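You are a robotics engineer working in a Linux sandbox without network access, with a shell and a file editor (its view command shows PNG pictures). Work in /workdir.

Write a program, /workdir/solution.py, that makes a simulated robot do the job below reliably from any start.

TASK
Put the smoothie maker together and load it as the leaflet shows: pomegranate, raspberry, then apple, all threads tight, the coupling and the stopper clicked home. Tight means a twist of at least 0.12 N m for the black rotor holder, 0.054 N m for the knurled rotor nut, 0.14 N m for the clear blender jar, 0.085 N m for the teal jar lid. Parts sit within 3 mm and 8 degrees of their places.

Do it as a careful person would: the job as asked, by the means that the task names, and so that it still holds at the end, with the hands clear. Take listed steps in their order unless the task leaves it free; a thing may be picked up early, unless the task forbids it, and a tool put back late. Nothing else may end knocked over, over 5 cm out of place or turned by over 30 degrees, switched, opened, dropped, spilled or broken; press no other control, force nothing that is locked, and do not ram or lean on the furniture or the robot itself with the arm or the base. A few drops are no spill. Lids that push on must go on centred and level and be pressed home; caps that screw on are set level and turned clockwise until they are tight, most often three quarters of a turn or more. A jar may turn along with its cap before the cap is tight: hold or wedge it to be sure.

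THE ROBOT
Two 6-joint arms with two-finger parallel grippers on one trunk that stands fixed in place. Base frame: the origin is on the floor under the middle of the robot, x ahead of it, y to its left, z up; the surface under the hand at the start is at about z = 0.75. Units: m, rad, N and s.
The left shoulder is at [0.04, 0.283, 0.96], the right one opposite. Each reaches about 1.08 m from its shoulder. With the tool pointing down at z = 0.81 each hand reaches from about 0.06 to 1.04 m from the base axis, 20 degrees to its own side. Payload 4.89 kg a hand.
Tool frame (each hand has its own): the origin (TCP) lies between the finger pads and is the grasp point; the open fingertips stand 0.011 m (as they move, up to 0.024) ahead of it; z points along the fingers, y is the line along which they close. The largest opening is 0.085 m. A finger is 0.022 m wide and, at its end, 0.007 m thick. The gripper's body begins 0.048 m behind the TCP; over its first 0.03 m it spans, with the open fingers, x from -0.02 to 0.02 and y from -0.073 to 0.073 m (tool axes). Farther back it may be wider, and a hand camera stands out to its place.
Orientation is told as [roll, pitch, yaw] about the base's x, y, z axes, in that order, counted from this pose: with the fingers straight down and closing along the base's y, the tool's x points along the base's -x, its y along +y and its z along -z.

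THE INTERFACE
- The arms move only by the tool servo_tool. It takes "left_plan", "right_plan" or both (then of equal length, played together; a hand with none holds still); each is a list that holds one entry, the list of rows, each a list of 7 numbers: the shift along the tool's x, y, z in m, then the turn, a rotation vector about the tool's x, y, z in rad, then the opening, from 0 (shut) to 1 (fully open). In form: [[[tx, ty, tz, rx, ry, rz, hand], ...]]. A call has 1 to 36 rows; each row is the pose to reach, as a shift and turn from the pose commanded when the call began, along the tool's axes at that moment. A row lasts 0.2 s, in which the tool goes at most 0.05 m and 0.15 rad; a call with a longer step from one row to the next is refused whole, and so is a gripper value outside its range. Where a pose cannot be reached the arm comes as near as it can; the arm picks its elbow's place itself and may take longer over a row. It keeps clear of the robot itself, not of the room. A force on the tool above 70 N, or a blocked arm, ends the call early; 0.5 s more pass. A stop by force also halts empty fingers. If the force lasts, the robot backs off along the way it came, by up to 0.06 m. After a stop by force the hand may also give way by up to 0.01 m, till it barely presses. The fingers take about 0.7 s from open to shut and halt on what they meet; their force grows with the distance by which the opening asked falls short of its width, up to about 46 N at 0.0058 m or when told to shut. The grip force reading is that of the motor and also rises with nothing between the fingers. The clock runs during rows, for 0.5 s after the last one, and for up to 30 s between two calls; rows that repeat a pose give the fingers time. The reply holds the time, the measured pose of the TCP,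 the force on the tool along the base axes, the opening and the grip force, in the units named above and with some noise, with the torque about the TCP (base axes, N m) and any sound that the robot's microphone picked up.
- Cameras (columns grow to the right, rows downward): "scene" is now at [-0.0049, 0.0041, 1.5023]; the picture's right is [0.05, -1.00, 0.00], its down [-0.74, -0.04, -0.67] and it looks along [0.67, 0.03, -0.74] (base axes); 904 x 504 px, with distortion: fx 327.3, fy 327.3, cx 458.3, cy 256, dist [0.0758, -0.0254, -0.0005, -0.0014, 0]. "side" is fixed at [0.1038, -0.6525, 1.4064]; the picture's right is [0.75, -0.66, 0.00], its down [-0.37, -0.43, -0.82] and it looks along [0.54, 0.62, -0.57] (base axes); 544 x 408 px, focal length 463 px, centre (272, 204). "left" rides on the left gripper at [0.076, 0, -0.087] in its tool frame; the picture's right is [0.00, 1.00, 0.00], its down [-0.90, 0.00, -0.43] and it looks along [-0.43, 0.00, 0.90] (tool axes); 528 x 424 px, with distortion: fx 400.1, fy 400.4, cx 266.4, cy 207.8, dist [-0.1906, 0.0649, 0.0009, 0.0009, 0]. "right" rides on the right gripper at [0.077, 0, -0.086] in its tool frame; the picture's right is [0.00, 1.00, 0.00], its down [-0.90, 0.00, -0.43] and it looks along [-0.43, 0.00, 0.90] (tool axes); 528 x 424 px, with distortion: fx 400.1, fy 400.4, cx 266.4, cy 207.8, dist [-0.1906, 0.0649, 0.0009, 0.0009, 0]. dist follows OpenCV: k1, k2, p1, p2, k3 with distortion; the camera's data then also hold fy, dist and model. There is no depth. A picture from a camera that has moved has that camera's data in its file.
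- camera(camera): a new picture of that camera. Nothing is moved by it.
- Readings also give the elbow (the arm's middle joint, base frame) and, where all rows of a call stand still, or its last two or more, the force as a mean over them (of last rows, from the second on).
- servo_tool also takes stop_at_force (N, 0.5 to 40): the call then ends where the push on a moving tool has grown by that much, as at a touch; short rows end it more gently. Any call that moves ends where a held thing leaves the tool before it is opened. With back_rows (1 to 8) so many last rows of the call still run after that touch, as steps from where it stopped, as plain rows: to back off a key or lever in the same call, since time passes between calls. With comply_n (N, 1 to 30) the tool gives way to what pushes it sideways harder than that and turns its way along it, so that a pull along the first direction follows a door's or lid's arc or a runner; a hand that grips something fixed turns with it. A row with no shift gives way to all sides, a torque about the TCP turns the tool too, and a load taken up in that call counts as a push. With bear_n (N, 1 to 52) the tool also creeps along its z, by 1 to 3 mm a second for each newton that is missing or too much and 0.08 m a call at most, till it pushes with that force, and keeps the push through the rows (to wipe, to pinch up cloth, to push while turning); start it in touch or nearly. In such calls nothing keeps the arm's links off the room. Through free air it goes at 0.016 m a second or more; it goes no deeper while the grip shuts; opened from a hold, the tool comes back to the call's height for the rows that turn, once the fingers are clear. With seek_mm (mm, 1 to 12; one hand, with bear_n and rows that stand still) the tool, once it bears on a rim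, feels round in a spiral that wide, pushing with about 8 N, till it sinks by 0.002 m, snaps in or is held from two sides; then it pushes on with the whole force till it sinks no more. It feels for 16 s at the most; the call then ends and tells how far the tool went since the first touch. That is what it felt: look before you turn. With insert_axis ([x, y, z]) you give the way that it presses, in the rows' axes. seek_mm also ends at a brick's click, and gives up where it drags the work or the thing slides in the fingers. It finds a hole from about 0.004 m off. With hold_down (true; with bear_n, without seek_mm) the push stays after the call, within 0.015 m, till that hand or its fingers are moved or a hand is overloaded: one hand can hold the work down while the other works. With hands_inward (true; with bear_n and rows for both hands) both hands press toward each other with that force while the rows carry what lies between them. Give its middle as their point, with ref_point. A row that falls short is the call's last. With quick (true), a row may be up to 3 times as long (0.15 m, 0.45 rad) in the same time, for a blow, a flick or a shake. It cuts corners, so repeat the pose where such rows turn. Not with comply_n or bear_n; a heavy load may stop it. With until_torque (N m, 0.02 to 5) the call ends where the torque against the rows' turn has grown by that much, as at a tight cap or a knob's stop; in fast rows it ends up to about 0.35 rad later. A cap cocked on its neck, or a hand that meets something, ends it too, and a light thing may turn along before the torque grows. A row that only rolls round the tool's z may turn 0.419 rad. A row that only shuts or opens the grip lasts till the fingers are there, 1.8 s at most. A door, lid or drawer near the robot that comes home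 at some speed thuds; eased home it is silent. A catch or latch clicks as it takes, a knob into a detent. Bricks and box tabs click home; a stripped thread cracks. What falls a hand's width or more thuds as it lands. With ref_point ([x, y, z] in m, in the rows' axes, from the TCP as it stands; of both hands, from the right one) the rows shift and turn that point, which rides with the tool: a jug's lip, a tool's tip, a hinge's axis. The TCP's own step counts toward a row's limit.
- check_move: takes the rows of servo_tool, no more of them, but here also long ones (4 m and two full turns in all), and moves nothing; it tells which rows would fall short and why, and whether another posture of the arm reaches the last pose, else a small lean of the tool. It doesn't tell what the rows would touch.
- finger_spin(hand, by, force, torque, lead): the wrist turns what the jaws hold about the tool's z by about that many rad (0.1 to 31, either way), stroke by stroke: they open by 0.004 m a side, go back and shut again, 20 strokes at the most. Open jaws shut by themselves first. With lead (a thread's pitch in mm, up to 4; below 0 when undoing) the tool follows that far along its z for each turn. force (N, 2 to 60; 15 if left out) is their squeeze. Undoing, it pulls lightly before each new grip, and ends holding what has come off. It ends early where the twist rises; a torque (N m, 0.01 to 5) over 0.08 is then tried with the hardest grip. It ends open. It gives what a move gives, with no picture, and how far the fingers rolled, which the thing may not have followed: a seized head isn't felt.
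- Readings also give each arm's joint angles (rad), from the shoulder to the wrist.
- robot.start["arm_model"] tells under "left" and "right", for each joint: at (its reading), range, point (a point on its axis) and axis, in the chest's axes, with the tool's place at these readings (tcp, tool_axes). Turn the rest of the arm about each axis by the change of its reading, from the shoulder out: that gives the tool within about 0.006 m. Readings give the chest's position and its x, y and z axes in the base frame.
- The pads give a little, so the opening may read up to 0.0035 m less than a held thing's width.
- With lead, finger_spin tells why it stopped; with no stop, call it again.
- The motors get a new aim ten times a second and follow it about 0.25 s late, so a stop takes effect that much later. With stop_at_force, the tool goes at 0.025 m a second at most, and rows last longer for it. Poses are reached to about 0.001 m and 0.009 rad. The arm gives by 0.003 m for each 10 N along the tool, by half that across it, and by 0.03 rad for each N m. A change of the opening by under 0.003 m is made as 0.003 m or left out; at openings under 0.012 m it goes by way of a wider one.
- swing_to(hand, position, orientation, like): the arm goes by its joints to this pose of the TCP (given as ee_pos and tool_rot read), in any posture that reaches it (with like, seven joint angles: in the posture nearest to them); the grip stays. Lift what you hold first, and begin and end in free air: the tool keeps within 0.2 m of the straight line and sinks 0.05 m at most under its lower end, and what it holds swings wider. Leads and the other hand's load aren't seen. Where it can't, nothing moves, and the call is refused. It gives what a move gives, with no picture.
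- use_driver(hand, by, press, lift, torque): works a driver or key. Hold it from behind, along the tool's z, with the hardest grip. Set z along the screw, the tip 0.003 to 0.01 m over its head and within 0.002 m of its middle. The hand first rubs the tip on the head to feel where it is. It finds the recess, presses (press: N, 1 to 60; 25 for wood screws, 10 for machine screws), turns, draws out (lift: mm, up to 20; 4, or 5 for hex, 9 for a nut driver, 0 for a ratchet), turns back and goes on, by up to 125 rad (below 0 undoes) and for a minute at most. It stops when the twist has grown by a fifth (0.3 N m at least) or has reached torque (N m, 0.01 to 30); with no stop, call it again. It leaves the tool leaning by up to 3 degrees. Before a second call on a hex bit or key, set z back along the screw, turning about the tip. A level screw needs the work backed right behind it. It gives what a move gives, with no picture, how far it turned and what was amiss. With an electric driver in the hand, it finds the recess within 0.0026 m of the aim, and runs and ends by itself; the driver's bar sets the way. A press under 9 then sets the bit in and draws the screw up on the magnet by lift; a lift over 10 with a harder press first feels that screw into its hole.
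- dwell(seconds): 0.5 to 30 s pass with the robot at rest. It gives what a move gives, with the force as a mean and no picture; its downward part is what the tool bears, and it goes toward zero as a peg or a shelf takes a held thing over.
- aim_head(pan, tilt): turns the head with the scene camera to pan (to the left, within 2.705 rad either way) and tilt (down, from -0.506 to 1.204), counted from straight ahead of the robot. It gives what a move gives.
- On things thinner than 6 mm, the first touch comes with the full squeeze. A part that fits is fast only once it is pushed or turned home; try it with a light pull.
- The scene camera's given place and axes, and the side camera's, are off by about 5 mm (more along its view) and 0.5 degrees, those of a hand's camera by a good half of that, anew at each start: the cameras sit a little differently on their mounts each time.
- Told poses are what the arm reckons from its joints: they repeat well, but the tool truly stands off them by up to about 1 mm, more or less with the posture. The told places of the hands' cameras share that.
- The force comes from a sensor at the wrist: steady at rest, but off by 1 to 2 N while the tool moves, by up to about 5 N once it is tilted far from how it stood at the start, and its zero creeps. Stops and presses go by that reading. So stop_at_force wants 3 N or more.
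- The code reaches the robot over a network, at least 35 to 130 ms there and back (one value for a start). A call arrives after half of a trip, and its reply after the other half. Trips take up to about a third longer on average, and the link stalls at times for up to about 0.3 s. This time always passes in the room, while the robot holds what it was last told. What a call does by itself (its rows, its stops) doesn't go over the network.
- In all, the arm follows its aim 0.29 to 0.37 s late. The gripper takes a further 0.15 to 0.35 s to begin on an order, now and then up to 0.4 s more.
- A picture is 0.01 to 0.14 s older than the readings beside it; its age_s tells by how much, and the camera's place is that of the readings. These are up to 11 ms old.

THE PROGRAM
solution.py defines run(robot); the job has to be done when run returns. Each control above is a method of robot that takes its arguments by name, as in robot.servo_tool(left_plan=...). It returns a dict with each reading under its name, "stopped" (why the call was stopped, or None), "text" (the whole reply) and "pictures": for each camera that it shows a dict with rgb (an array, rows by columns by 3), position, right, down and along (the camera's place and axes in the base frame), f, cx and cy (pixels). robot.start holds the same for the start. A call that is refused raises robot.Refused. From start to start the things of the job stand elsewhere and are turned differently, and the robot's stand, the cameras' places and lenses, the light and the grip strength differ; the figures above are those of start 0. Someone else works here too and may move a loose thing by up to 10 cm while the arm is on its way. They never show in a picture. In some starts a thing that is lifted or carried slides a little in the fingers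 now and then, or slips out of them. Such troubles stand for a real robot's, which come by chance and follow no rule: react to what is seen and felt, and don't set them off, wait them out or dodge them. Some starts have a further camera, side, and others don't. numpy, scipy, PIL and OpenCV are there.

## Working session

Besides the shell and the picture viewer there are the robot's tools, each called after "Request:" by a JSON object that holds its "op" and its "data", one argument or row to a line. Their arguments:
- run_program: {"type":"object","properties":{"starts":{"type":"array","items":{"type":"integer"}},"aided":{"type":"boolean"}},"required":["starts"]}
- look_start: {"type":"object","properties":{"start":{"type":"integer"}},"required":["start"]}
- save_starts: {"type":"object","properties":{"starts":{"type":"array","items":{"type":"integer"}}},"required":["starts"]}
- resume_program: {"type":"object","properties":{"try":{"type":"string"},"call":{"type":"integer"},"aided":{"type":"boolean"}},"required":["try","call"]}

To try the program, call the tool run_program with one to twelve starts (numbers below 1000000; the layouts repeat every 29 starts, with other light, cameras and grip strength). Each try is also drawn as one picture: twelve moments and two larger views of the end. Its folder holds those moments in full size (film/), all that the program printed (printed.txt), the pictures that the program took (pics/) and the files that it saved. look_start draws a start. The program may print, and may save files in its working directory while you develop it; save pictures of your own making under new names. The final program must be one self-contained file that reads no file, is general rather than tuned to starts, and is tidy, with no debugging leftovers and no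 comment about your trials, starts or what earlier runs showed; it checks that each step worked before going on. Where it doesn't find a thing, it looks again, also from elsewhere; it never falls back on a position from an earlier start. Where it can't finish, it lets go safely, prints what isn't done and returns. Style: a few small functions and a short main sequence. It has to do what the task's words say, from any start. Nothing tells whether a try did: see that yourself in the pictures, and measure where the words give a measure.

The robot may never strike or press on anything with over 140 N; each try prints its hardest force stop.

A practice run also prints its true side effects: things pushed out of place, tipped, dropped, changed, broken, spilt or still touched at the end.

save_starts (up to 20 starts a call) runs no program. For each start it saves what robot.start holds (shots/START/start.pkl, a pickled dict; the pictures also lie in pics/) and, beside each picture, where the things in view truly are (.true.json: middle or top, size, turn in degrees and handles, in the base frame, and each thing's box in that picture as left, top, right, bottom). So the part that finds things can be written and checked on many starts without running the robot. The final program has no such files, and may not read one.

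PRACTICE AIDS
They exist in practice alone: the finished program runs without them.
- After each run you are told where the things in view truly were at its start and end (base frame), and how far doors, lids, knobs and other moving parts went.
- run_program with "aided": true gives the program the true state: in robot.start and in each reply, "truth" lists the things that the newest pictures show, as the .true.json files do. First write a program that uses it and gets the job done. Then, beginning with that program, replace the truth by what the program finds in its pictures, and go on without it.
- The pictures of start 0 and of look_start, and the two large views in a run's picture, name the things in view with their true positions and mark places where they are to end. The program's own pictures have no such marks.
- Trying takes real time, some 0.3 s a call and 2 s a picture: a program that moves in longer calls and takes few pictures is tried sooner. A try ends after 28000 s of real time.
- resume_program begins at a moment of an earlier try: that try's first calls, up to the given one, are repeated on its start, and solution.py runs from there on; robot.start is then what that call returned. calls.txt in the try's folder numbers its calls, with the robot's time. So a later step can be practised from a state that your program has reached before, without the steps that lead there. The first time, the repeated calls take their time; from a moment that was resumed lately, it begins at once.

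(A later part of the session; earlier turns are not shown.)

Request:
{"op": "run_program", "data": {
  "starts": [300,301,302,303,304,305,306,307,308,309,310,311]
}}

```text
start 300: the program ran to its end; ended at 1570 s after 877 calls; force stops 0; side effects: none; picture: runs/070_start300/film.png
truly, at the start (base frame, m): white motor base middle [0.69, -0.096, 0.788], turned 85.0 degrees; pink sealing ring middle [0.725, 0.152, 0.768], turned -80.0 degrees; steel rotor middle [0.815, 0.169, 0.771], turned -80.0 degrees; frozen pomegranate puck middle [0.863, -0.117, 0.763], turned 121.0 degrees; frozen raspberry puck middle [0.551, -0.027, 0.763], turned -135.0 degrees; frozen apple puck middle [0.51, -0.166, 0.763], turned 28.0 degrees; orange drive coupling middle [0.594, 0.192, 0.757], turned 88.0 degrees; black rotor holder middle [0.826, 0.002, 0.777], turned 14.0 degrees; knurled rotor nut middle [0.575, 0.141, 0.756], turned 90.0 degrees; clear blender jar middle [0.94, 0.134, 0.779], turned -62.0 degrees; teal jar lid middle [0.68, 0.017, 0.76], turned -83.0 degrees; white stopper middle [0.584, -0.257, 0.759], turned -13.0 degrees; long white plate middle [0.75, -0.23, 0.753], turned -90.0 degrees; small drying board middle [0.767, 0.16, 0.76], turned -80.0 degrees; red bottle cap middle [0.63, -0.395, 0.758], turned -90.0 degrees; pink bottle cap middle [0.695, -0.395, 0.758], turned -90.0 degrees
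truly, at the end (base frame, m): white motor base middle [0.69, -0.097, 0.788], turned 84.0 degrees; pink sealing ring middle [0.689, -0.097, 0.843], turned -47.0 degrees; steel rotor middle [0.69, -0.097, 0.859], turned -20.0 degrees; frozen pomegranate puck middle [0.688, -0.097, 0.89], turned 167.0 degrees; frozen raspberry puck middle [0.691, -0.099, 0.916], turned -51.0 degrees; frozen apple puck middle [0.692, -0.095, 0.942], turned 94.0 degrees; orange drive coupling middle [0.69, -0.097, 0.823], turned 138.0 degrees; black rotor holder middle [0.69, -0.097, 0.844], turned -106.0 degrees; knurled rotor nut middle [0.69, -0.097, 0.871], turned 134.0 degrees; clear blender jar middle [0.69, -0.097, 0.906], turned 159.0 degrees; teal jar lid middle [0.69, -0.097, 0.97], turned 4.0 degrees; white stopper middle [0.69, -0.097, 0.983], turned 63.0 degrees
The smoothie maker is put together and loaded.

start 301: the program ran to its end; ended at 1456 s after 838 calls; force stops 0; side effects: none; picture: runs/070_start301/film.png
truly, at the start (base frame, m): white motor base middle [0.719, -0.125, 0.788], turned -91.0 degrees; pink sealing ring middle [0.779, 0.095, 0.768], turned -91.0 degrees; steel rotor middle [0.87, 0.094, 0.771], turned -91.0 degrees; frozen pomegranate puck middle [0.696, -0.223, 0.768], turned -70.0 degrees; frozen raspberry puck middle [0.661, 0.007, 0.763], turned 94.0 degrees; frozen apple puck middle [0.806, -0.372, 0.763], turned -139.0 degrees; orange drive coupling middle [0.955, 0.145, 0.757], turned -61.0 degrees; black rotor holder middle [0.598, 0.16, 0.777], turned 168.0 degrees; knurled rotor nut middle [0.739, -0.001, 0.756], turned -102.0 degrees; clear blender jar middle [0.858, -0.096, 0.779], turned -113.0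 degrees; teal jar lid middle [0.575, -0.001, 0.76], turned 151.0 degrees; white stopper middle [0.548, -0.182, 0.759], turned -142.0 degrees; red bottle cap middle [0.63, -0.445, 0.758], turned -90.0 degrees; pink bottle cap middle [0.695, -0.445, 0.758], turned -90.0 degrees; pomegranate shot bottle middle [0.77, -0.445, 0.79], turned -90.0 degrees; pink bottle cap middle [0.63, -0.515, 0.758], turned -90.0 degrees
truly, at the end (base frame, m): white motor base middle [0.719, -0.125, 0.788], turned -91.0 degrees; pink sealing ring middle [0.719, -0.125, 0.843], turned -14.0 degrees; steel rotor middle [0.719, -0.125, 0.859], turned 110.0 degrees; frozen pomegranate puck middle [0.717, -0.125, 0.89], turned -1.0 degrees; frozen raspberry puck middle [0.718, -0.127, 0.915], turned 116.0 degrees; frozen apple puck middle [0.721, -0.123, 0.941], turned -50.0 degrees; orange drive coupling middle [0.719, -0.125, 0.823], turned -40.0 degrees; black rotor holder middle [0.719, -0.125, 0.844], turned 31.0 degrees; knurled rotor nut middle [0.719, -0.125, 0.871], turned -58.0 degrees; clear blender jar middle [0.719, -0.125, 0.906], turned -91.0 degrees; teal jar lid middle [0.719, -0.125, 0.97], turned 113.0 degrees; white stopper middle [0.719, -0.125, 0.983], turned -84.0 degrees
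The smoothie maker is put together and loaded.

start 302: the program ran to its end; ended at 1679 s after 940 calls; force stops 0; side effects: none; picture: runs/070_start302/film.png
truly, at the start (base frame, m): white motor base middle [0.801, -0.088, 0.788], turned -103.0 degrees; pink sealing ring middle [0.784, 0.139, 0.768], turned -92.0 degrees; steel rotor middle [0.875, 0.135, 0.771], turned -92.0 degrees; frozen pomegranate puck middle [0.689, -0.322, 0.763], turned -134.0 degrees; frozen raspberry puck middle [0.808, -0.23, 0.77], turned -32.0 degrees; frozen apple puck middle [0.921, -0.066, 0.763], turned -105.0 degrees; orange drive coupling middle [0.69, 0.12, 0.757], turned -78.0 degrees; black rotor holder middle [0.643, -0.091, 0.777], turned 55.0 degrees; knurled rotor nut middle [0.68, 0.221, 0.756], turned -89.0 degrees; clear blender jar middle [1.021, 0.13, 0.779], turned -109.0 degrees; teal jar lid middle [0.593, 0.168, 0.76], turned 41.0 degrees; white stopper middle [0.685, 0.012, 0.759], turned -163.0 degrees; red bottle cap middle [0.68, -0.395, 0.758], turned -90.0 degrees; pink bottle cap middle [0.745, -0.395, 0.758], turned -90.0 degrees; pink bottle cap middle [0.68, -0.465, 0.758], turned -90.0 degrees; pomegranate shot bottle middle [0.82, -0.395, 0.79], turned -90.0 degrees
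truly, at the end (base frame, m): white motor base middle [0.799, -0.086, 0.788], turned -107.0 degrees; pink sealing ring middle [0.799, -0.086, 0.843], turned -129.0 degrees; steel rotor middle [0.8, -0.086, 0.859], turned -75.0 degrees; frozen pomegranate puck middle [0.798, -0.087, 0.89], turned -58.0 degrees; frozen raspberry puck middle [0.801, -0.084, 0.915], turned 32.0 degrees; frozen apple puck middle [0.797, -0.087, 0.941], turned -72.0 degrees; orange drive coupling middle [0.799, -0.086, 0.823], turned -43.0 degrees; black rotor holder middle [0.799, -0.086, 0.844], turned -55.0 degrees; knurled rotor nut middle [0.799, -0.086, 0.871], turned -53.0 degrees; clear blender jar middle [0.799, -0.086, 0.906], turned -150.0 degrees; teal jar lid middle [0.799, -0.086, 0.97], turned -12.0 degrees; white stopper middle [0.799, -0.086, 0.983], turned -105.0 degrees
Trouble: the rotor is not in the grip
The smoothie maker is put together and loaded.

start 303: the program ran to its end; ended at 1524 s after 857 calls; force stops 0; side effects: none; picture: runs/070_start303/film.png
truly, at the start (base frame, m): white motor base middle [0.746, -0.084, 0.788], turned -87.0 degrees; pink sealing ring middle [0.738, 0.17, 0.768], turned -96.0 degrees; steel rotor middle [0.828, 0.161, 0.771], turned -96.0 degrees; frozen pomegranate puck middle [0.831, -0.204, 0.77], turned -115.0 degrees; frozen raspberry puck middle [0.782, -0.328, 0.763], turned 108.0 degrees; frozen apple puck middle [0.6, -0.192, 0.763], turned -67.0 degrees; orange drive coupling middle [0.858, -0.001, 0.757], turned -79.0 degrees; black rotor holder middle [0.558, 0.086, 0.777], turned -7.0 degrees; knurled rotor nut middle [0.614, -0.05, 0.756], turned -105.0 degrees; clear blender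 jar middle [0.79, 0.064, 0.779], turned -6.0 degrees; teal jar lid middle [0.518, -0.053, 0.76], turned 65.0 degrees; white stopper middle [0.852, -0.117, 0.759], turned 63.0 degrees; pomegranate shot bottle middle [0.77, -0.395, 0.79], turned -90.0 degrees; small drying board middle [0.78, 0.166, 0.76], turned -96.0 degrees; apple shot bottle middle [0.77, -0.465, 0.79], turned -90.0 degrees; pink bottle cap middle [0.695, -0.395, 0.758], turned -90.0 degrees
truly, at the end (base frame, m): white motor base middle [0.745, -0.087, 0.788], turned -87.0 degrees; pink sealing ring middle [0.744, -0.087, 0.843], turned -165.0 degrees; steel rotor middle [0.744, -0.087, 0.859], turned -68.0 degrees; frozen pomegranate puck middle [0.742, -0.087, 0.89], turned -42.0 degrees; frozen raspberry puck middle [0.743, -0.089, 0.916], turned -172.0 degrees; frozen apple puck middle [0.743, -0.087, 0.942], turned 8.0 degrees; orange drive coupling middle [0.745, -0.087, 0.823], turned 25.0 degrees; black rotor holder middle [0.745, -0.087, 0.844], turned -142.0 degrees; knurled rotor nut middle [0.745, -0.087, 0.871], turned -72.0 degrees; clear blender jar middle [0.745, -0.087, 0.906], turned -160.0 degrees; teal jar lid middle [0.745, -0.087, 0.97], turned 33.0 degrees; white stopper middle [0.745, -0.087, 0.983], turned 124.0 degrees
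The smoothie maker is put together and loaded.

start 304: the program ran to its end; ended at 1639 s after 915 calls; force stops 0; side effects: none; picture: runs/070_start304/film.png
truly, at the start (base frame, m): white motor base middle [0.766, -0.159, 0.788], turned -89.0 degrees; pink sealing ring middle [0.75, 0.093, 0.768], turned -92.0 degrees; steel rotor middle [0.841, 0.091, 0.771], turned -92.0 degrees; frozen pomegranate puck middle [0.611, -0.107, 0.763], turned 156.0 degrees; frozen raspberry puck middle [0.792, -0.358, 0.77], turned -88.0 degrees; frozen apple puck middle [0.871, -0.113, 0.763], turned -54.0 degrees; orange drive coupling middle [0.674, -0.105, 0.757], turned -101.0 degrees; black rotor holder middle [0.792, -0.013, 0.777], turned -88.0 degrees; knurled rotor nut middle [1.037, 0.044, 0.756], turned 80.0 degrees; clear blender jar middle [0.89, -0.031, 0.811], turned -88.0 degrees; teal jar lid middle [0.825, 0.199, 0.76], turned 79.0 degrees; white stopper middle [0.584, -0.028, 0.759], turned 173.0 degrees; small drying board middle [0.793, 0.092, 0.76], turned -92.0 degrees; red bottle cap middle [0.68, -0.445, 0.758], turned -90.0 degrees; pink bottle cap middle [0.68, -0.515, 0.758], turned -90.0 degrees; pink bottle cap middle [0.745, -0.445, 0.758], turned -90.0 degrees
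truly, at the end (base frame, m): white motor base middle [0.767, -0.157, 0.788], turned -88.0 degrees; pink sealing ring middle [0.768, -0.157, 0.843], turned -83.0 degrees; steel rotor middle [0.768, -0.157, 0.859], turned -80.0 degrees; frozen pomegranate puck middle [0.765, -0.159, 0.889], turned -139.0 degrees; frozen raspberry puck middle [0.766, -0.159, 0.915], turned -10.0 degrees; frozen apple puck middle [0.77, -0.156, 0.941], turned 14.0 degrees; orange drive coupling middle [0.767, -0.157, 0.823], turned -88.0 degrees; black rotor holder middle [0.767, -0.157, 0.844], turned 147.0 degrees; knurled rotor nut middle [0.767, -0.157, 0.871], turned 129.0 degrees; clear blender jar middle [0.767, -0.157, 0.906], turned 131.0 degrees; teal jar lid middle [0.767, -0.157, 0.97], turned 20.0 degrees; white stopper middle [0.767, -0.157, 0.983], turned -133.0 degrees
The smoothie maker is put together and loaded.

start 305: the program ran to its end; ended at 1450 s after 827 calls; force stops 0; side effects: none; picture: runs/070_start305/film.png
truly, at the start (base frame, m): white motor base middle [0.791, -0.043, 0.788], turned 95.0 degrees; pink sealing ring middle [0.89, 0.206, 0.768], turned -121.0 degrees; steel rotor middle [0.968, 0.159, 0.771], turned -121.0 degrees; frozen pomegranate puck middle [0.85, -0.161, 0.77], turned -147.0 degrees; frozen raspberry puck middle [0.799, -0.274, 0.763], turned -97.0 degrees; frozen apple puck middle [0.676, -0.069, 0.763], turned -165.0 degrees; orange drive coupling middle [0.584, 0.093, 0.757], turned 15.0 degrees; black rotor holder middle [0.688, 0.173, 0.777], turned -175.0 degrees; knurled rotor nut middle [0.905, -0.088, 0.756], turned -73.0 degrees; clear blender jar middle [0.897, 0.032, 0.779],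 turned 170.0 degrees; teal jar lid middle [0.556, -0.014, 0.76], turned 130.0 degrees; white stopper middle [0.715, 0.273, 0.759], turned -173.0 degrees; red bottle cap middle [0.68, -0.345, 0.758], turned -90.0 degrees; pink bottle cap middle [0.68, -0.415, 0.758], turned -90.0 degrees; pink bottle cap middle [0.745, -0.345, 0.758], turned -90.0 degrees; pomegranate shot bottle middle [0.82, -0.345, 0.79], turned -90.0 degrees
truly, at the end (base frame, m): white motor base middle [0.789, -0.043, 0.788], turned 93.0 degrees; pink sealing ring middle [0.789, -0.043, 0.843], turned -145.0 degrees; frozen pomegranate puck middle [0.787, -0.041, 0.89], turned -64.0 degrees; frozen raspberry puck middle [0.789, -0.045, 0.916], turned -27.0 degrees; frozen apple puck middle [0.787, -0.044, 0.942], turned -25.0 degrees; orange drive coupling middle [0.789, -0.043, 0.823], turned 59.0 degrees; black rotor holder middle [0.789, -0.043, 0.844], turned 54.0 degrees; knurled rotor nut middle [0.789, -0.043, 0.871], turned -32.0 degrees; clear blender jar middle [0.789, -0.043, 0.906], turned 145.0 degrees; teal jar lid middle [0.789, -0.043, 0.97], turned 96.0 degrees; white stopper middle [0.789, -0.043, 0.983], turned -140.0 degrees
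The smoothie maker is put together and loaded.

start 306: the program ran to its end; ended at 1745 s after 949 calls; force stops 0; side effects: none; picture: runs/070_start306/film.png
truly, at the start (base frame, m): white motor base middle [0.775, 0.048, 0.788], turned 176.0 degrees; pink sealing ring middle [0.762, 0.312, 0.768], turned -88.0 degrees; steel rotor middle [0.853, 0.316, 0.771], turned -88.0 degrees; frozen pomegranate puck middle [0.767, -0.159, 0.763], turned 141.0 degrees; frozen raspberry puck middle [0.88, 0.043, 0.763], turned -29.0 degrees; frozen apple puck middle [0.833, -0.067, 0.77], turned 89.0 degrees; orange drive coupling middle [0.592, 0.073, 0.757], turned 66.0 degrees; black rotor holder middle [0.891, 0.186, 0.777], turned -179.0 degrees; knurled rotor nut middle [0.652, 0.194, 0.756], turned 171.0 degrees; clear blender jar middle [0.621, 0.357, 0.779], turned -57.0 degrees; teal jar lid middle [0.966, 0.319, 0.76], turned -4.0 degrees; white stopper middle [0.667, 0.084, 0.759], turned 35.0 degrees; red bottle cap middle [0.68, -0.245, 0.758], turned -90.0 degrees; pink bottle cap middle [0.745, -0.245, 0.758], turned -90.0 degrees; pink bottle cap middle [0.68, -0.315, 0.758], turned -90.0 degrees; pomegranate shot bottle middle [0.82, -0.245, 0.79], turned -90.0 degrees
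truly, at the end (base frame, m): white motor base middle [0.775, 0.049, 0.788], turned 176.0 degrees; pink sealing ring middle [0.775, 0.049, 0.843], turned -115.0 degrees; steel rotor middle [0.774, 0.049, 0.859], turned -11.0 degrees; frozen pomegranate puck middle [0.774, 0.051, 0.889], turned -126.0 degrees; frozen raspberry puck middle [0.773, 0.048, 0.915], turned 37.0 degrees; frozen apple puck middle [0.776, 0.048, 0.941], turned 169.0 degrees; orange drive coupling middle [0.775, 0.049, 0.823], turned 138.0 degrees; black rotor holder middle [0.775, 0.049, 0.844], turned 12.0 degrees; knurled rotor nut middle [0.775, 0.049, 0.871], turned -124.0 degrees; clear blender jar middle [0.775, 0.049, 0.906], turned -141.0 degrees; teal jar lid middle [0.775, 0.049, 0.97], turned -50.0 degrees; white stopper middle [0.775, 0.049, 0.983], turned 108.0 degrees
Trouble: the stopper is not in the grip
The smoothie maker is put together and loaded.

start 307: the program ran to its end; ended at 1426 s after 809 calls; force stops 0; side effects: none; picture: runs/070_start307/film.png
truly, at the start (base frame, m): white motor base middle [0.79, 0.02, 0.788], turned -90.0 degrees; pink sealing ring middle [0.777, 0.249, 0.768], turned -88.0 degrees; steel rotor middle [0.868, 0.252, 0.771], turned -88.0 degrees; frozen pomegranate puck middle [0.639, 0.07, 0.763], turned -109.0 degrees; frozen raspberry puck middle [0.891, -0.079, 0.77], turned -70.0 degrees; frozen apple puck middle [0.591, -0.066, 0.763], turned 113.0 degrees; orange drive coupling middle [0.66, -0.011, 0.757], turned -133.0 degrees; black rotor holder middle [0.567, 0.191, 0.777], turned 85.0 degrees; knurled rotor nut middle [0.663, 0.239, 0.756], turned -30.0 degrees; clear blender jar middle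 [0.753, 0.147, 0.779], turned -180.0 degrees; teal jar lid middle [0.888, 0.145, 0.76], turned -48.0 degrees; white stopper middle [0.852, -0.229, 0.759], turned 142.0 degrees; red bottle cap middle [0.68, -0.295, 0.758], turned -90.0 degrees; long white plate middle [0.774, -0.112, 0.753], turned -92.0 degrees; small drying board middle [0.82, 0.251, 0.76], turned -88.0 degrees; pink bottle cap middle [0.745, -0.295, 0.758], turned -90.0 degrees
truly, at the end (base frame, m): white motor base middle [0.789, 0.02, 0.788], turned -90.0 degrees; pink sealing ring middle [0.79, 0.02, 0.843], turned 10.0 degrees; steel rotor middle [0.789, 0.02, 0.859], turned -3.0 degrees; frozen pomegranate puck middle [0.788, 0.017, 0.89], turned -39.0 degrees; frozen raspberry puck middle [0.786, 0.02, 0.916], turned 6.0 degrees; frozen apple puck middle [0.791, 0.02, 0.942], turned -172.0 degrees; orange drive coupling middle [0.789, 0.02, 0.823], turned -48.0 degrees; black rotor holder middle [0.789, 0.02, 0.844], turned -32.0 degrees; knurled rotor nut middle [0.789, 0.02, 0.871], turned 40.0 degrees; clear blender jar middle [0.789, 0.02, 0.906], turned 75.0 degrees; teal jar lid middle [0.789, 0.02, 0.97], turned -103.0 degrees; white stopper middle [0.789, 0.02, 0.983], turned -119.0 degrees
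The smoothie maker is put together and loaded.

start 308: the program ran to its end; ended at 1315 s after 680 calls; force stops 0; side effects: none; picture: runs/070_start308/film.png
truly, at the start (base frame, m): white motor base middle [0.765, 0.018, 0.788], turned 0.0 degrees; pink sealing ring middle [0.615, 0.159, 0.768], turned -90.0 degrees; steel rotor middle [0.706, 0.158, 0.771], turned -90.0 degrees; frozen pomegranate puck middle [0.771, -0.094, 0.763], turned -144.0 degrees; frozen raspberry puck middle [0.6, 0.003, 0.763], turned -80.0 degrees; frozen apple puck middle [0.675, -0.108, 0.763], turned 154.0 degrees; orange drive coupling middle [0.584, -0.117, 0.757], turned -135.0 degrees; black rotor holder middle [0.497, 0.11, 0.777], turned -13.0 degrees; knurled rotor nut middle [0.658, -0.035, 0.756], turned 46.0 degrees; clear blender jar middle [0.898, 0.134, 0.779], turned -92.0 degrees; teal jar lid middle [0.464, 0.009, 0.76], turned -89.0 degrees; white stopper middle [0.513, -0.065, 0.759], turned 47.0 degrees; small drying board middle [0.658, 0.159, 0.76], turned -90.0 degrees; long white plate middle [0.7, -0.23, 0.753], turned -90.0 degrees; red bottle cap middle [0.58, -0.395, 0.758], turned -90.0 degrees; pink bottle cap middle [0.645, -0.395, 0.758], turned -90.0 degrees
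truly, at the end (base frame, m): white motor base middle [0.765, 0.018, 0.788], turned 0.0 degrees; pink sealing ring middle [0.765, 0.018, 0.843], turned -21.0 degrees; steel rotor middle [0.725, 0.152, 0.763], turned 107.0 degrees; frozen pomegranate puck middle [0.771, -0.094, 0.763], turned -144.0 degrees; frozen raspberry puck middle [0.6, 0.003, 0.763], turned -80.0 degrees; frozen apple puck middle [0.675, -0.108, 0.763], turned 154.0 degrees; orange drive coupling middle [0.765, 0.018, 0.823], turned -76.0 degrees; black rotor holder middle [0.765, 0.018, 0.844], turned -118.0 degrees; knurled rotor nut middle [0.658, -0.035, 0.756], turned 46.0 degrees; clear blender jar middle [0.52, -0.319, 0.811], turned 96.0 degrees; teal jar lid middle [0.464, 0.009, 0.76], turned -89.0 degrees; white stopper middle [0.513, -0.065, 0.759], turned 47.0 degrees; black carrying handle middle [0.575, -0.67, 0.77], turned -90.0 degrees
Trouble: the left hand was stopped: stopped in row 4 (left hand): the held thing left the tool; the commanded pose is now the measured one
Trouble: the rotor is not in the grip
Trouble: the rotor is not in the grip
Trouble: the rotor is not in the grip
Trouble: the rotor is not in the grip
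Trouble: the rotor is not in the grip
Not done: rotor, nut, jar, pomegranate, raspberry, apple, lid, stopper

start 309: the program ran to its end; ended at 1654 s after 912 calls; force stops 0; side effects: none; picture: runs/070_start309/film.png
truly, at the start (base frame, m): white motor base middle [0.776, -0.085, 0.788], turned -85.0 degrees; pink sealing ring middle [0.791, 0.138, 0.768], turned -87.0 degrees; steel rotor middle [0.882, 0.142, 0.771], turned -87.0 degrees; frozen pomegranate puck middle [0.655, -0.051, 0.763], turned 7.0 degrees; frozen raspberry puck middle [0.836, -0.319, 0.763], turned 102.0 degrees; frozen apple puck middle [0.743, -0.183, 0.769], turned -79.0 degrees; orange drive coupling middle [0.649, 0.165, 0.757], turned 21.0 degrees; black rotor holder middle [0.871, 0.037, 0.777], turned -70.0 degrees; knurled rotor nut middle [0.904, -0.068, 0.756], turned -151.0 degrees; clear blender jar middle [1.001, 0.166, 0.779], turned 87.0 degrees; teal jar lid middle [0.556, -0.039, 0.76], turned 179.0 degrees; white stopper middle [0.601, -0.262, 0.759], turned 112.0 degrees; red bottle cap middle [0.68, -0.395, 0.758], turned -90.0 degrees; long white plate middle [0.8, -0.23, 0.753], turned -90.0 degrees; pink bottle cap middle [0.745, -0.395, 0.758], turned -90.0 degrees
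truly, at the end (base frame, m): white motor base middle [0.777, -0.088, 0.788], turned -91.0 degrees; pink sealing ring middle [0.777, -0.088, 0.843], turned -103.0 degrees; steel rotor middle [0.776, -0.088, 0.859], turned -62.0 degrees; frozen pomegranate puck middle [0.777, -0.091, 0.89], turned 140.0 degrees; frozen raspberry puck middle [0.777, -0.089, 0.916], turned 171.0 degrees; frozen apple puck middle [0.777, -0.086, 0.942], turned 13.0 degrees; orange drive coupling middle [0.777, -0.088, 0.823], turned 58.0 degrees; black rotor holder middle [0.777, -0.088, 0.844], turned 152.0 degrees; knurled rotor nut middle [0.777, -0.088, 0.871], turned -78.0 degrees; clear blender jar middle [0.777, -0.088, 0.906], turned 26.0 degrees; teal jar lid middle [0.777, -0.088, 0.97], turned 147.0 degrees; white stopper middle [0.777, -0.088, 0.983], turned -174.0 degrees
The smoothie maker is put together and loaded.

start 310: the program ran to its end; ended at 2022 s after 1087 calls; force stops 0; side effects: none; picture: runs/070_start310/film.png
truly, at the start (base frame, m): white motor base middle [0.507, 0.021, 0.788], turned -174.0 degrees; pink sealing ring middle [0.708, 0.132, 0.768], turned -108.0 degrees; steel rotor middle [0.794, 0.104, 0.771], turned -108.0 degrees; frozen pomegranate puck middle [0.627, -0.214, 0.77], turned -129.0 degrees; frozen raspberry puck middle [0.867, -0.197, 0.763], turned 81.0 degrees; frozen apple puck middle [0.63, -0.379, 0.763], turned -124.0 degrees; orange drive coupling middle [0.571, 0.121, 0.757], turned -123.0 degrees; black rotor holder middle [0.584, -0.12, 0.777], turned -114.0 degrees; knurled rotor nut middle [0.856, -0.041, 0.756], turned 127.0 degrees; clear blender jar middle [0.722, -0.019, 0.779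], turned -107.0 degrees; teal jar lid middle [0.833, -0.121, 0.76], turned -89.0 degrees; white stopper middle [0.756, -0.132, 0.759], turned -43.0 degrees; long white plate middle [0.699, -0.25, 0.753], turned -103.0 degrees; pomegranate shot bottle middle [0.77, -0.445, 0.79], turned -90.0 degrees; pink bottle cap middle [0.695, -0.445, 0.758], turned -90.0 degrees; red bottle cap middle [0.63, -0.445, 0.758], turned -90.0 degrees
truly, at the end (base frame, m): white motor base middle [0.505, 0.014, 0.788], turned -178.0 degrees; pink sealing ring middle [0.505, 0.014, 0.843], turned -105.0 degrees; steel rotor middle [0.505, 0.014, 0.859], turned -26.0 degrees; frozen pomegranate puck middle [0.503, 0.015, 0.889], turned -16.0 degrees; frozen raspberry puck middle [0.505, 0.012, 0.915], turned -82.0 degrees; frozen apple puck middle [0.507, 0.016, 0.941], turned -145.0 degrees; orange drive coupling middle [0.505, 0.014, 0.823], turned -12.0 degrees; black rotor holder middle [0.505, 0.014, 0.844], turned 140.0 degrees; knurled rotor nut middle [0.505, 0.014, 0.871], turned -107.0 degrees; clear blender jar middle [0.505, 0.014, 0.906], turned 61.0 degrees; teal jar lid middle [0.505, 0.014, 0.97], turned -102.0 degrees; white stopper middle [0.505, 0.014, 0.983], turned 33.0 degrees
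Trouble: the coupling has slid in the fingers
Trouble: the right hand was stopped: stopped in row 17 (right hand): the held thing left the tool; the commanded pose is now the measured one
Trouble: the right hand was stopped: stopped in row 7 (right hand): the held thing left the tool; the commanded pose is now the measured one
The smoothie maker is put together and loaded.

start 311: the program ran to its end; ended at 1621 s after 912 calls; force stops 0; side effects: none; picture: runs/070_start311/film.png
truly, at the start (base frame, m): white motor base middle [0.712, 0.111, 0.788], turned 79.0 degrees; pink sealing ring middle [0.843, 0.185, 0.768], turned -94.0 degrees; steel rotor middle [0.934, 0.178, 0.771], turned -94.0 degrees; frozen pomegranate puck middle [0.877, -0.086, 0.768], turned 93.0 degrees; frozen raspberry puck middle [0.769, -0.247, 0.763], turned -95.0 degrees; frozen apple puck middle [0.662, -0.189, 0.763], turned 157.0 degrees; orange drive coupling middle [0.672, 0.238, 0.757], turned 21.0 degrees; black rotor holder middle [1.068, 0.176, 0.777], turned -24.0 degrees; knurled rotor nut middle [0.95, 0.264, 0.756], turned -161.0 degrees; clear blender jar middle [0.876, 0.009, 0.779], turned -164.0 degrees; teal jar lid middle [0.749, -0.026, 0.76], turned 138.0 degrees; white stopper middle [0.959, -0.264, 0.759], turned -24.0 degrees; red bottle cap middle [0.73, -0.345, 0.758], turned -90.0 degrees; pink bottle cap middle [0.795, -0.345, 0.758], turned -90.0 degrees; pink bottle cap middle [0.73, -0.415, 0.758], turned -90.0 degrees; long white plate middle [0.859, -0.135, 0.753], turned -91.0 degrees
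truly, at the end (base frame, m): white motor base middle [0.713, 0.112, 0.788], turned 77.0 degrees; pink sealing ring middle [0.713, 0.112, 0.843], turned -21.0 degrees; steel rotor middle [0.713, 0.111, 0.859], turned -3.0 degrees; frozen pomegranate puck middle [0.711, 0.109, 0.89], turned -163.0 degrees; frozen raspberry puck middle [0.713, 0.112, 0.916], turned 7.0 degrees; frozen apple puck middle [0.71, 0.112, 0.942], turned -108.0 degrees; orange drive coupling middle [0.713, 0.112, 0.823], turned 78.0 degrees; black rotor holder middle [0.713, 0.112, 0.844], turned -141.0 degrees; knurled rotor nut middle [0.713, 0.112, 0.871], turned -115.0 degrees; clear blender jar middle [0.713, 0.112, 0.906], turned 68.0 degrees; teal jar lid middle [0.713, 0.112, 0.97], turned 130.0 degrees; white stopper middle [0.713, 0.112, 0.983], turned 79.0 degrees
The smoothie maker is put together and loaded.
```

View /workdir/runs/070_start308/film.png

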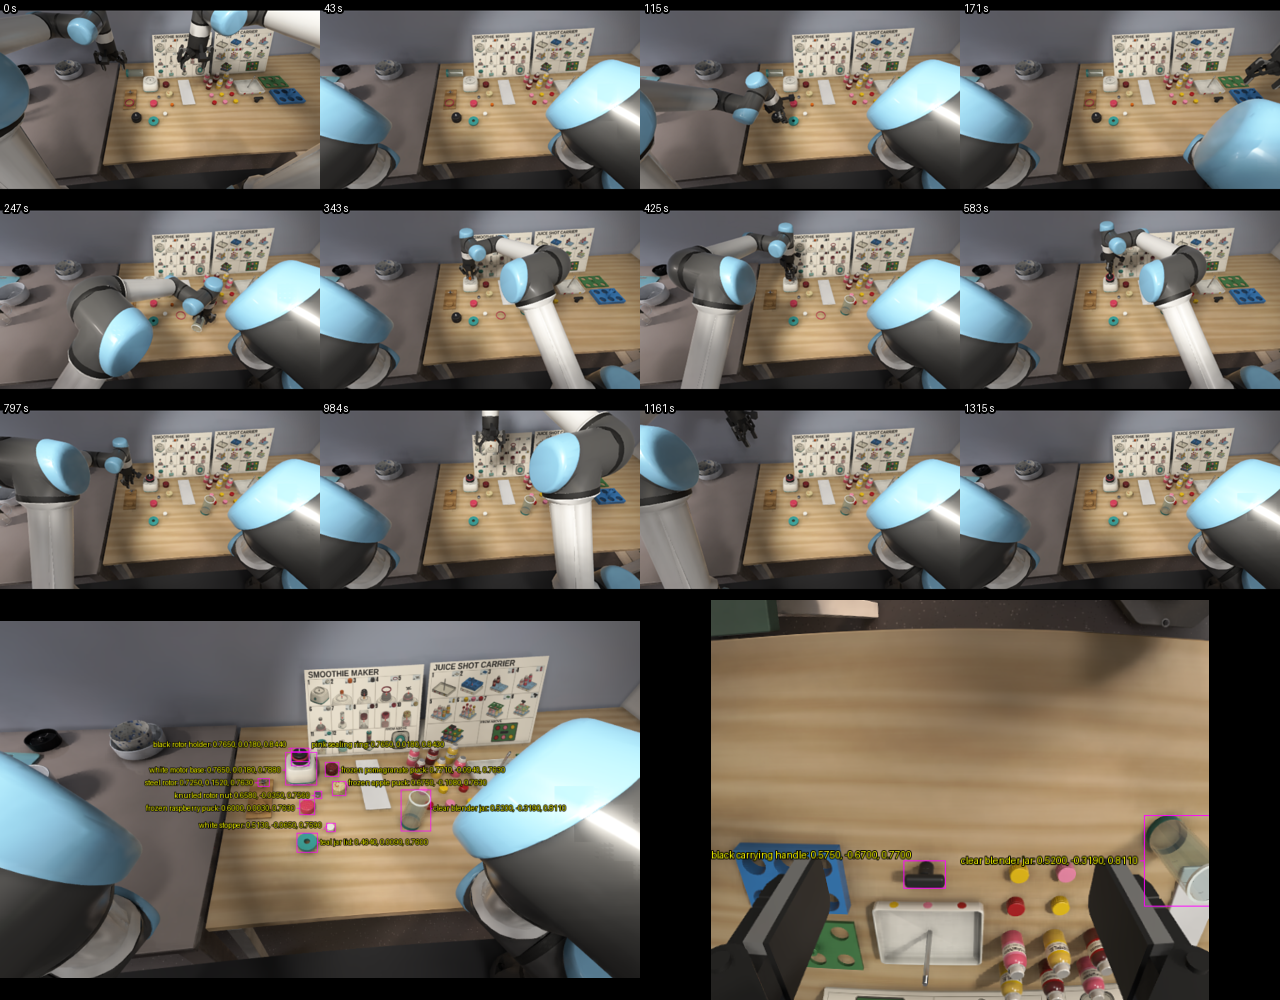

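```bash
cd /workdir && ls runs/070_start308 runs/070_start308/pics | head -40; ls runs/070_start308/pics | wc -l; cat runs/070_start308/printed.txt; grep -n "" runs/070_start308/calls.txt | sed -n 300,420p | cut -c1-200
```

```text
runs/070_start308:
calls.txt
film
film.png
pics
printed.txt
solution.py

runs/070_start308/pics:
000_left.json
000_left.png
000_right.json
000_right.png
000_scene.json
000_scene.png
000_side.json
000_side.png
010_left.json
010_left.png
013_left.json
013_left.png
015_left.json
015_left.png
019_left.json
019_left.png
021_left.json
021_left.png
023_left.json
023_left.png
026_left.json
026_left.png
028_left.json
028_left.png
032_right.json
032_right.png
035_right.json
035_right.png
037_right.json
037_right.png
040_right.json
348
Trouble: the left hand was stopped: stopped in row 4 (left hand): the held thing left the tool; the commanded pose is now the measured one
Trouble: the rotor is not in the grip
Trouble: the rotor is not in the grip
Trouble: the rotor is not in the grip
Trouble: the rotor is not in the grip
Trouble: the rotor is not in the grip
Not done: rotor, nut, jar, pomegranate, raspberry, apple, lid, stopper
300:300 584.3 s servo_tool
301:301 585.3 s servo_tool
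302:302 586.3 s servo_tool
303:303 587.8 s servo_tool
304:304 588.8 s servo_tool
305:305 589.7 s servo_tool
306:306 590.7 s servo_tool
307:307 591.6 s servo_tool
308:308 592.6 s servo_tool
309:309 593.5 s servo_tool
310:310 594.7 s servo_tool
311:311 596.4 s servo_tool
312:312 597.6 s servo_tool
313:313 599.2 s servo_tool
314:314 600.1 s servo_tool
315:315 601.1 s servo_tool
316:316 603.6 s servo_tool
317:317 605.9 s servo_tool
318:318 607.2 s servo_tool
319:319 608.6 s servo_tool
320:320 609.9 s servo_tool
321:321 613.3 s servo_tool
322:322 614.2 s servo_tool
323:323 616.8 s servo_tool
324:324 618.8 s servo_tool
325:325 620.0 s servo_tool
326:326 621.5 s servo_tool
327:327 622.9 s servo_tool
328:328 623.8 s servo_tool
329:329 625.0 s servo_tool
330:330 627.4 s servo_tool
331:331 630.5 s servo_tool
332:332 631.7 s servo_tool
333:333 635.1 s servo_tool
334:334 636.2 s servo_tool
335:335 637.2 s servo_tool
336:336 638.1 s servo_tool
337:337 640.3 s servo_tool
338:338 643.5 s servo_tool
339:339 644.6 s servo_tool
340:340 646.7 s servo_tool
341:341 651.3 s servo_tool
342:342 652.2 s servo_tool
343:343 658.8 s servo_tool
344:344 661.8 s servo_tool
345:345 663.5 s servo_tool
346:346 663.6 s camera
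347:347 665.6 s servo_tool
348:348 667.3 s servo_tool
349:349 668.9 s servo_tool
350:350 669.0 s camera
351:351 669.9 s servo_tool
352:352 674.1 s servo_tool
353:353 675.6 s servo_tool
354:354 675.7 s camera
355:355 677.1 s servo_tool
356:356 678.6 s servo_tool
357:357 679.9 s servo_tool
358:358 681.3 s servo_tool
359:359 682.6 s servo_tool
360:360 688.6 s servo_tool
361:361 689.5 s servo_tool
362:362 690.5 s servo_tool
363:363 691.4 s servo_tool
364:364 693.2 s servo_tool
365:365 697.8 s servo_tool
366:366 697.9 s camera
367:367 700.1 s servo_tool
368:368 700.1 s camera
369:369 701.7 s servo_tool
370:370 701.8 s camera
371:371 708.5 s servo_tool
372:372 709.6 s servo_tool
373:373 709.7 s camera
374:374 711.2 s servo_tool
375:375 711.3 s camera
376:376 713.2 s servo_tool
377:377 713.2 s camera
378:378 714.8 s servo_tool
379:379 714.9 s camera
380:380 716.5 s servo_tool
381:381 716.5 s camera
382:382 719.1 s servo_tool
383:383 719.2 s camera
384:384 725.1 s servo_tool
385:385 725.2 s camera
386:386 727.0 s servo_tool
387:387 727.1 s camera
388:388 730.4 s servo_tool
389:389 732.0 s servo_tool
390:390 736.5 s servo_tool
391:391 736.6 s camera
392:392 738.8 s servo_tool
393:393 738.8 s camera
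394:394 740.6 s servo_tool
395:395 740.7 s camera
396:396 747.5 s servo_tool
397:397 747.5 s camera
398:398 749.1 s servo_tool
399:399 749.2 s camera
400:400 750.9 s servo_tool
401:401 751.0 s camera
402:402 752.6 s servo_tool
403:403 752.6 s camera
404:404 754.4 s servo_tool
405:405 754.5 s camera
406:406 757.0 s servo_tool
407:407 757.1 s camera
408:408 762.9 s servo_tool
409:409 763.0 s camera
410:410 764.9 s servo_tool
411:411 765.0 s camera
412:412 768.3 s servo_tool
413:413 788.5 s servo_tool
414:414 791.7 s servo_tool
415:415 791.8 s camera
416:416 793.6 s servo_tool
417:417 795.3 s servo_tool
418:418 796.9 s servo_tool
419:419 797.0 s camera
420:420 797.9 s servo_tool
```

```bash
cd /workdir && cat mont.py crop.py | head -60; ls runs/070_start308/pics/*.png | sed 's/.*\///' | awk -F_ '$1>340 && $1<500' | tr '\n' ' '
```

```text
import cv2,numpy as np,sys,os
# mont.py out cols scale files...
out=sys.argv[1]; cols=int(sys.argv[2]); sc=float(sys.argv[3]); fs=sys.argv[4:]
ims=[]
for f in fs:
    im=cv2.imread(f); im=cv2.resize(im,None,fx=sc,fy=sc,interpolation=cv2.INTER_CUBIC if sc>=1 else cv2.INTER_AREA)
    cv2.putText(im,os.path.basename(f)[:-4],(5,15),0,0.5,(0,255,255),1); ims.append(im)
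H=max(i.shape[0] for i in ims); W=max(i.shape[1] for i in ims)
ims=[cv2.copyMakeBorder(i,0,H-i.shape[0],0,W-i.shape[1],0) for i in ims]
while len(ims)%cols: ims.append(ims[0]*0)
cv2.imwrite(out,np.vstack([np.hstack(ims[i:i+cols]) for i in range(0,len(ims),cols)]))
import sys,glob,os,json,cv2,numpy as np
# crop.py half scale cols RUN_START:p[@x,y] ...
half,scale,cols=int(sys.argv[1]),float(sys.argv[2]),int(sys.argv[3]); T=[]
for a in sys.argv[4:]:
    r,p=a.split(':'); x,y=264,200
    if '@' in p: p,c=p.split('@'); x,y=map(int,c.split(','))
    d=glob.glob(f'runs/{r.split("_")[0]}_start{r.split("_")[1]}')[0]
    L=[f for f in sorted(glob.glob(d+'/pics/*.png'),key=lambda f:int(os.path.basename(f).split('_')[0])) if not os.path.basename(f).startswith('000')]
    im=cv2.getRectSubPix(cv2.imread(L[int(p)-1]),(2*half,2*half),(x,y)); im=cv2.resize(im,None,fx=scale,fy=scale,interpolation=cv2.INTER_CUBIC)
    cv2.putText(im,a,(2,12),0,0.4,(0,255,255),1); T.append(im)
T+=[T[0]*0]*(-len(T)%cols)
cv2.imwrite('v/a.png',np.vstack([np.hstack(T[i:i+cols]) for i in range(0,len(T),cols)]))
388_left.png 392_left.png 396_left.png 409_left.png 411_left.png 413_left.png 416_left.png 418_left.png 420_left.png 422_left.png 424_left.png 427_left.png 429_left.png 431_left.png 435_right.png 437_right.png 439_right.png 441_right.png 443_right.png 445_right.png 447_right.png 449_right.png 452_right.png 454_right.png 456_right.png 460_left.png 464_left.png 476_left.png 478_left.png 480_left.png 483_left.png 485_left.png 487_left.png 489_left.png 492_left.png 494_left.png 496_left.png 498_left.png 
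```

```bash
cd /workdir && P=runs/070_start308/pics; python3 mont.py v/a.png 3 0.9 $P/388_left.png $P/392_left.png $P/396_left.png $P/460_left.png $P/464_left.png $P/409_left.png; python3 -c "
import cv2,numpy as np
P='runs/070_start308/pics/'
a=[cv2.resize(cv2.imread(P+f)[100:330,150:380],None,fx=2.6,fy=2.6,interpolation=cv2.INTER_CUBIC) for f in ('392_left.png','464_left.png')]
cv2.imwrite('v/b.png',np.hstack(a))"
```

```text
(no output)
```

View /workdir/v/a.png

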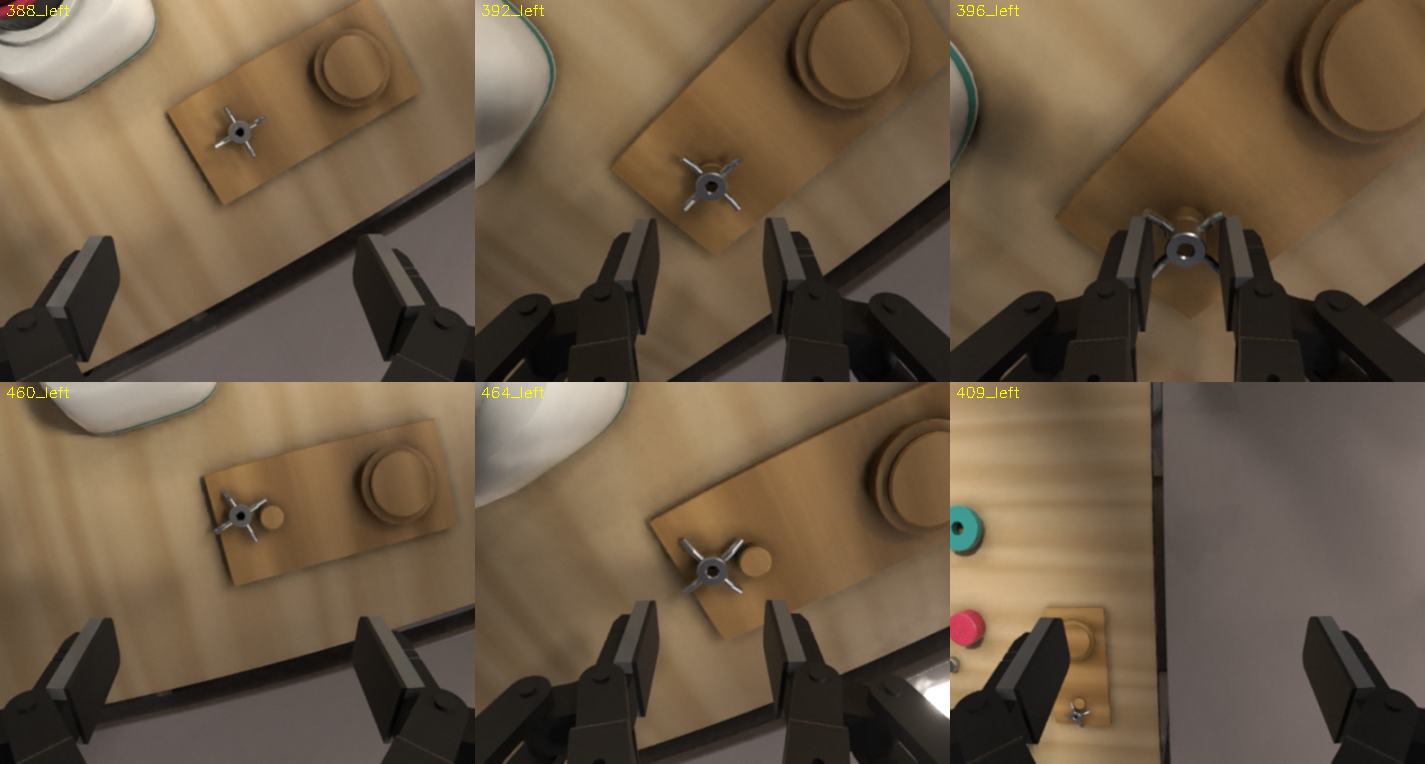

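```bash
cd /workdir && sed -n 418,428p runs/070_start308/calls.txt; cat dev/t22.py; cat build.py; cat dev/tail.py | head -120
```

```text
418 796.9 s servo_tool
419 797.0 s camera
420 797.9 s servo_tool
421 802.0 s servo_tool
422 803.4 s servo_tool
423 805.7 s servo_tool
424 812.1 s servo_tool
425 813.0 s servo_tool
426 814.0 s servo_tool
427 814.9 s servo_tool
428 816.5 s servo_tool
# rebuild a scene from the pictures of a final-build run
import sys,pickle; sys.path.insert(0,'/workdir/dev')
import builtins; builtins.note=lambda *a:None; builtins.err=builtins.tilt=builtins.mm=lambda *a:""
from data import *
from ld import *
def rebuild(d,surveys):
    sc,_=load('/workdir/lay/0.pkl'); sc=Scene(sc.hands); H={h.side:h for h in sc.hands}
    for h in sc.hands: h.eye=Eye()
    P=sorted(pics('/workdir/runs/'+d),key=lambda x:int(x['file'].split('/')[-1].split('_')[0]))
    P=[x for x in P if not x['file'].split('/')[-1].startswith('000')]
    num=lambda x:int(x['file'].split('/')[-1].split('_')[0])
    V=[View(x,H[x['side']].eye) for x in P]
    sc.acquaint(V[:16]); sc.learn(V[:16])
    for a,b in surveys: sc.learn([v for v,x in zip(V,P) if a<=num(x)<=b])
    return sc,V,P
def draw(sc,f='/workdir/v/a.png'):
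    h=sc.heights(); im=np.dstack([np.uint8(np.clip(h*2500,0,255))]*3); im[...,0]|=np.uint8(sc.top*70)
    im=cv2.resize(im[::-1,::-1],None,fx=1.5,fy=1.5,interpolation=0)
    for p in sc.parts.values():
        if p.middle is not None:
            c,r=cells(p.middle); cv2.putText(im,p.name[:4],(int((h.shape[1]-c)*1.5),int((h.shape[0]-r)*1.5)),0,.4,(0,255,255))
    cv2.imwrite(f,im[100:-150,200:-200])
if __name__=='__main__':
    sc,V,P=rebuild(sys.argv[1],[tuple(map(int,a.split('-'))) for a in sys.argv[2:]])
    for p in sc.parts.values(): print(p.name,'%.2f'%p.score,p.middle.round(3),p.lies())
    pickle.dump(sc,open('/tmp/re.pkl','wb')); draw(sc)
import sys,re
final=len(sys.argv)>1 and sys.argv[1]=='final'
out=open('dev/kin.py').read().rstrip()
for n in ('see','bench','hand','plan','scene','job'):
    out+='\n\n\n'+open(f'dev/{n}.py').read().split('#---\n')[1].rstrip()
out+='\n'
if final: out=''.join(l for l in out.splitlines(True) if not l.rstrip().endswith('#dev'))
else:
    out+=open('dev/tail.py').read()
    for a in sys.argv[1:]:
        if a.endswith('.pkl'):
            import zlib,base64
            out+='STATE=%r\n'%base64.b64encode(zlib.compress(open(a,'rb').read(),9)).decode()
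        else: out+=open(a).read()
open('solution.py','w').write(out); compile(out,'solution.py','exec'); print(len(out.splitlines()),'lines')


# ---- development only ----
KEY={'base':'motor base','ring':'sealing ring','rotor':'steel rotor','pomegranate':'pomegranate puck','raspberry':'raspberry puck','apple':'apple puck','coupling':'coupling','holder':'holder','nut':'rotor nut','jar':'blender jar','lid':'jar lid','stopper':'stopper','plate':'white plate','board':'drying board'}
class G: seen={}; hold=set(); truth={}; notes=None; n=0; t=0; pic=0
def note(*a):
    G.notes.write(f'[{G.n} t{G.t:.0f} p{G.pic}] '+' '.join(str(x.round(4).tolist()).replace(' ','') if isinstance(x,np.ndarray) else ('%.3f'%x if isinstance(x,float) else str(x)) for x in a)+'\n')
def mm(v): return (np.asarray(v)*1000).round(1)
def true(part): return np.array(G.truth[part.name]['centre']) if part.name in G.truth else np.full(3,np.nan)
def tilt(part): return G.truth.get(part.name,{}).get('tilt')
def err(part,middle): return 'e'+str(mm(middle-true(part)).tolist()).replace(' ','') if part.name in G.truth else ''
def said(rep): return [l[:170] for l in rep['text'].split('\n') if not l.startswith(('left','right','chest','head','t:'))] or ''
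def extra(hand): return said(hand.reading)
def done(scene,part): note('DONE',part and part.name); save(scene); G.hold={p.name for p in scene.stack()[1:]}
def held(hand,tag):
    p,R=hand.pose(); note(tag,hand.load.name,'true',mm(R.T@(true(hand.load)-p)-hand.offset),'tilt',tilt(hand.load),'w',hand.read('gripper_width'))
STATE=None
def restore(scene):
    import pickle,zlib,base64
    if not STATE or scene.tuned: return False
    scene.tuned=scene.sightings=True
    d=pickle.loads(zlib.decompress(base64.b64decode(STATE))); G.n,G.pic,G.truth=d['n'],0,d['truth']
    for h,e,o in zip(scene.hands,d['eyes'],d['openings']): (h.eye.mount,h.eye.wood),h.opening=e,o
    for n,(s,m,a) in d['parts'].items(): scene.parts[n].score,scene.parts[n].middle,scene.parts[n].axes=s,m,a
    scene.top,scene.clutter,scene.todo,scene.shifted=d['top'],d['clutter'],d['todo'],d['shifted']
    for h in scene.hands: h.reading=h.robot.dwell(seconds=0.5)
    return True
class Log:
    def __init__(s,r): s._r=r; s.start=r.start; s.Refused=r.Refused; s.f=open('log.txt','w',buffering=1); G.notes=open('notes.txt','w',buffering=1); G.truth={}; G.n=0; G.pic=0
    def __getattr__(s,name):
        fn=getattr(s._r,name)
        def call(**kw):
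            rep=fn(**kw); G.n+=1; G.pic+=name=='camera'
            for t in rep.get('truth') or []:
                for k,n in KEY.items():
                    if n in t['name']:
                        if k in G.truth and k not in G.hold and np.linalg.norm(np.subtract(t['centre'],G.truth[k]['centre']))>0.0016: note('MOVED',k,mm(np.subtract(t['centre'],G.truth[k]['centre'])),'tilt',t['tilt'],'last seen',G.seen.get(k),'at',t['centre'])
                        G.truth[k]=t; G.seen[k]=G.n
            hs=[h for h in ('left','right') if h+'_plan' in kw or kw.get('hand')==h]
            o=' '.join(f'{k}={v}' for k,v in kw.items() if not k.endswith('_plan') and k!='ref_point')
            ln=f'{G.n} {name[:6]} {o} '
            if 't' in rep:
                G.t=rep['t']; ln+=f"t{rep['t']} "
                for h in hs:
                    if h+'_plan' in kw: ln+=f"n{len(kw[h+'_plan'][0])} g{kw[h+'_plan'][0][-1][6]*85:.0f} "
                    ln+=f"{h[0].upper()} {rep[h+'_ee_pos']} {rep[h+'_tool_rot']} F{rep[h+'_ft_force']} T{rep[h+'_wrist_torque']} w{rep[h+'_gripper_width']} ".replace(', ',',')
                ln+=str(said(rep))
                if 'heard' in rep['text'] or (rep['stopped'] and 'asked' not in rep['stopped']): note('>>',said(rep))
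            s.f.write(ln+'\n'); return rep
        return call
def dump(scene,trouble):
    import traceback
    note('TROUBLE',trouble,[f.name for f in traceback.extract_tb(trouble.__traceback__)][1:]); save(scene)
def save(scene):
    import pickle
    pickle.dump(dict(n=G.n,openings=[h.opening for h in scene.hands],parts={n:(p.score,p.middle,p.axes) for n,p in scene.parts.items()},top=scene.top,clutter=scene.clutter,todo=scene.todo,shifted=scene.shifted,truth=G.truth,eyes=[(h.eye.mount,h.eye.wood) for h in scene.hands],readings=[{k:v for k,v in h.reading.items() if k!='pictures'} for h in scene.hands]),open(f'scene{G.n}.pkl','wb'))
```

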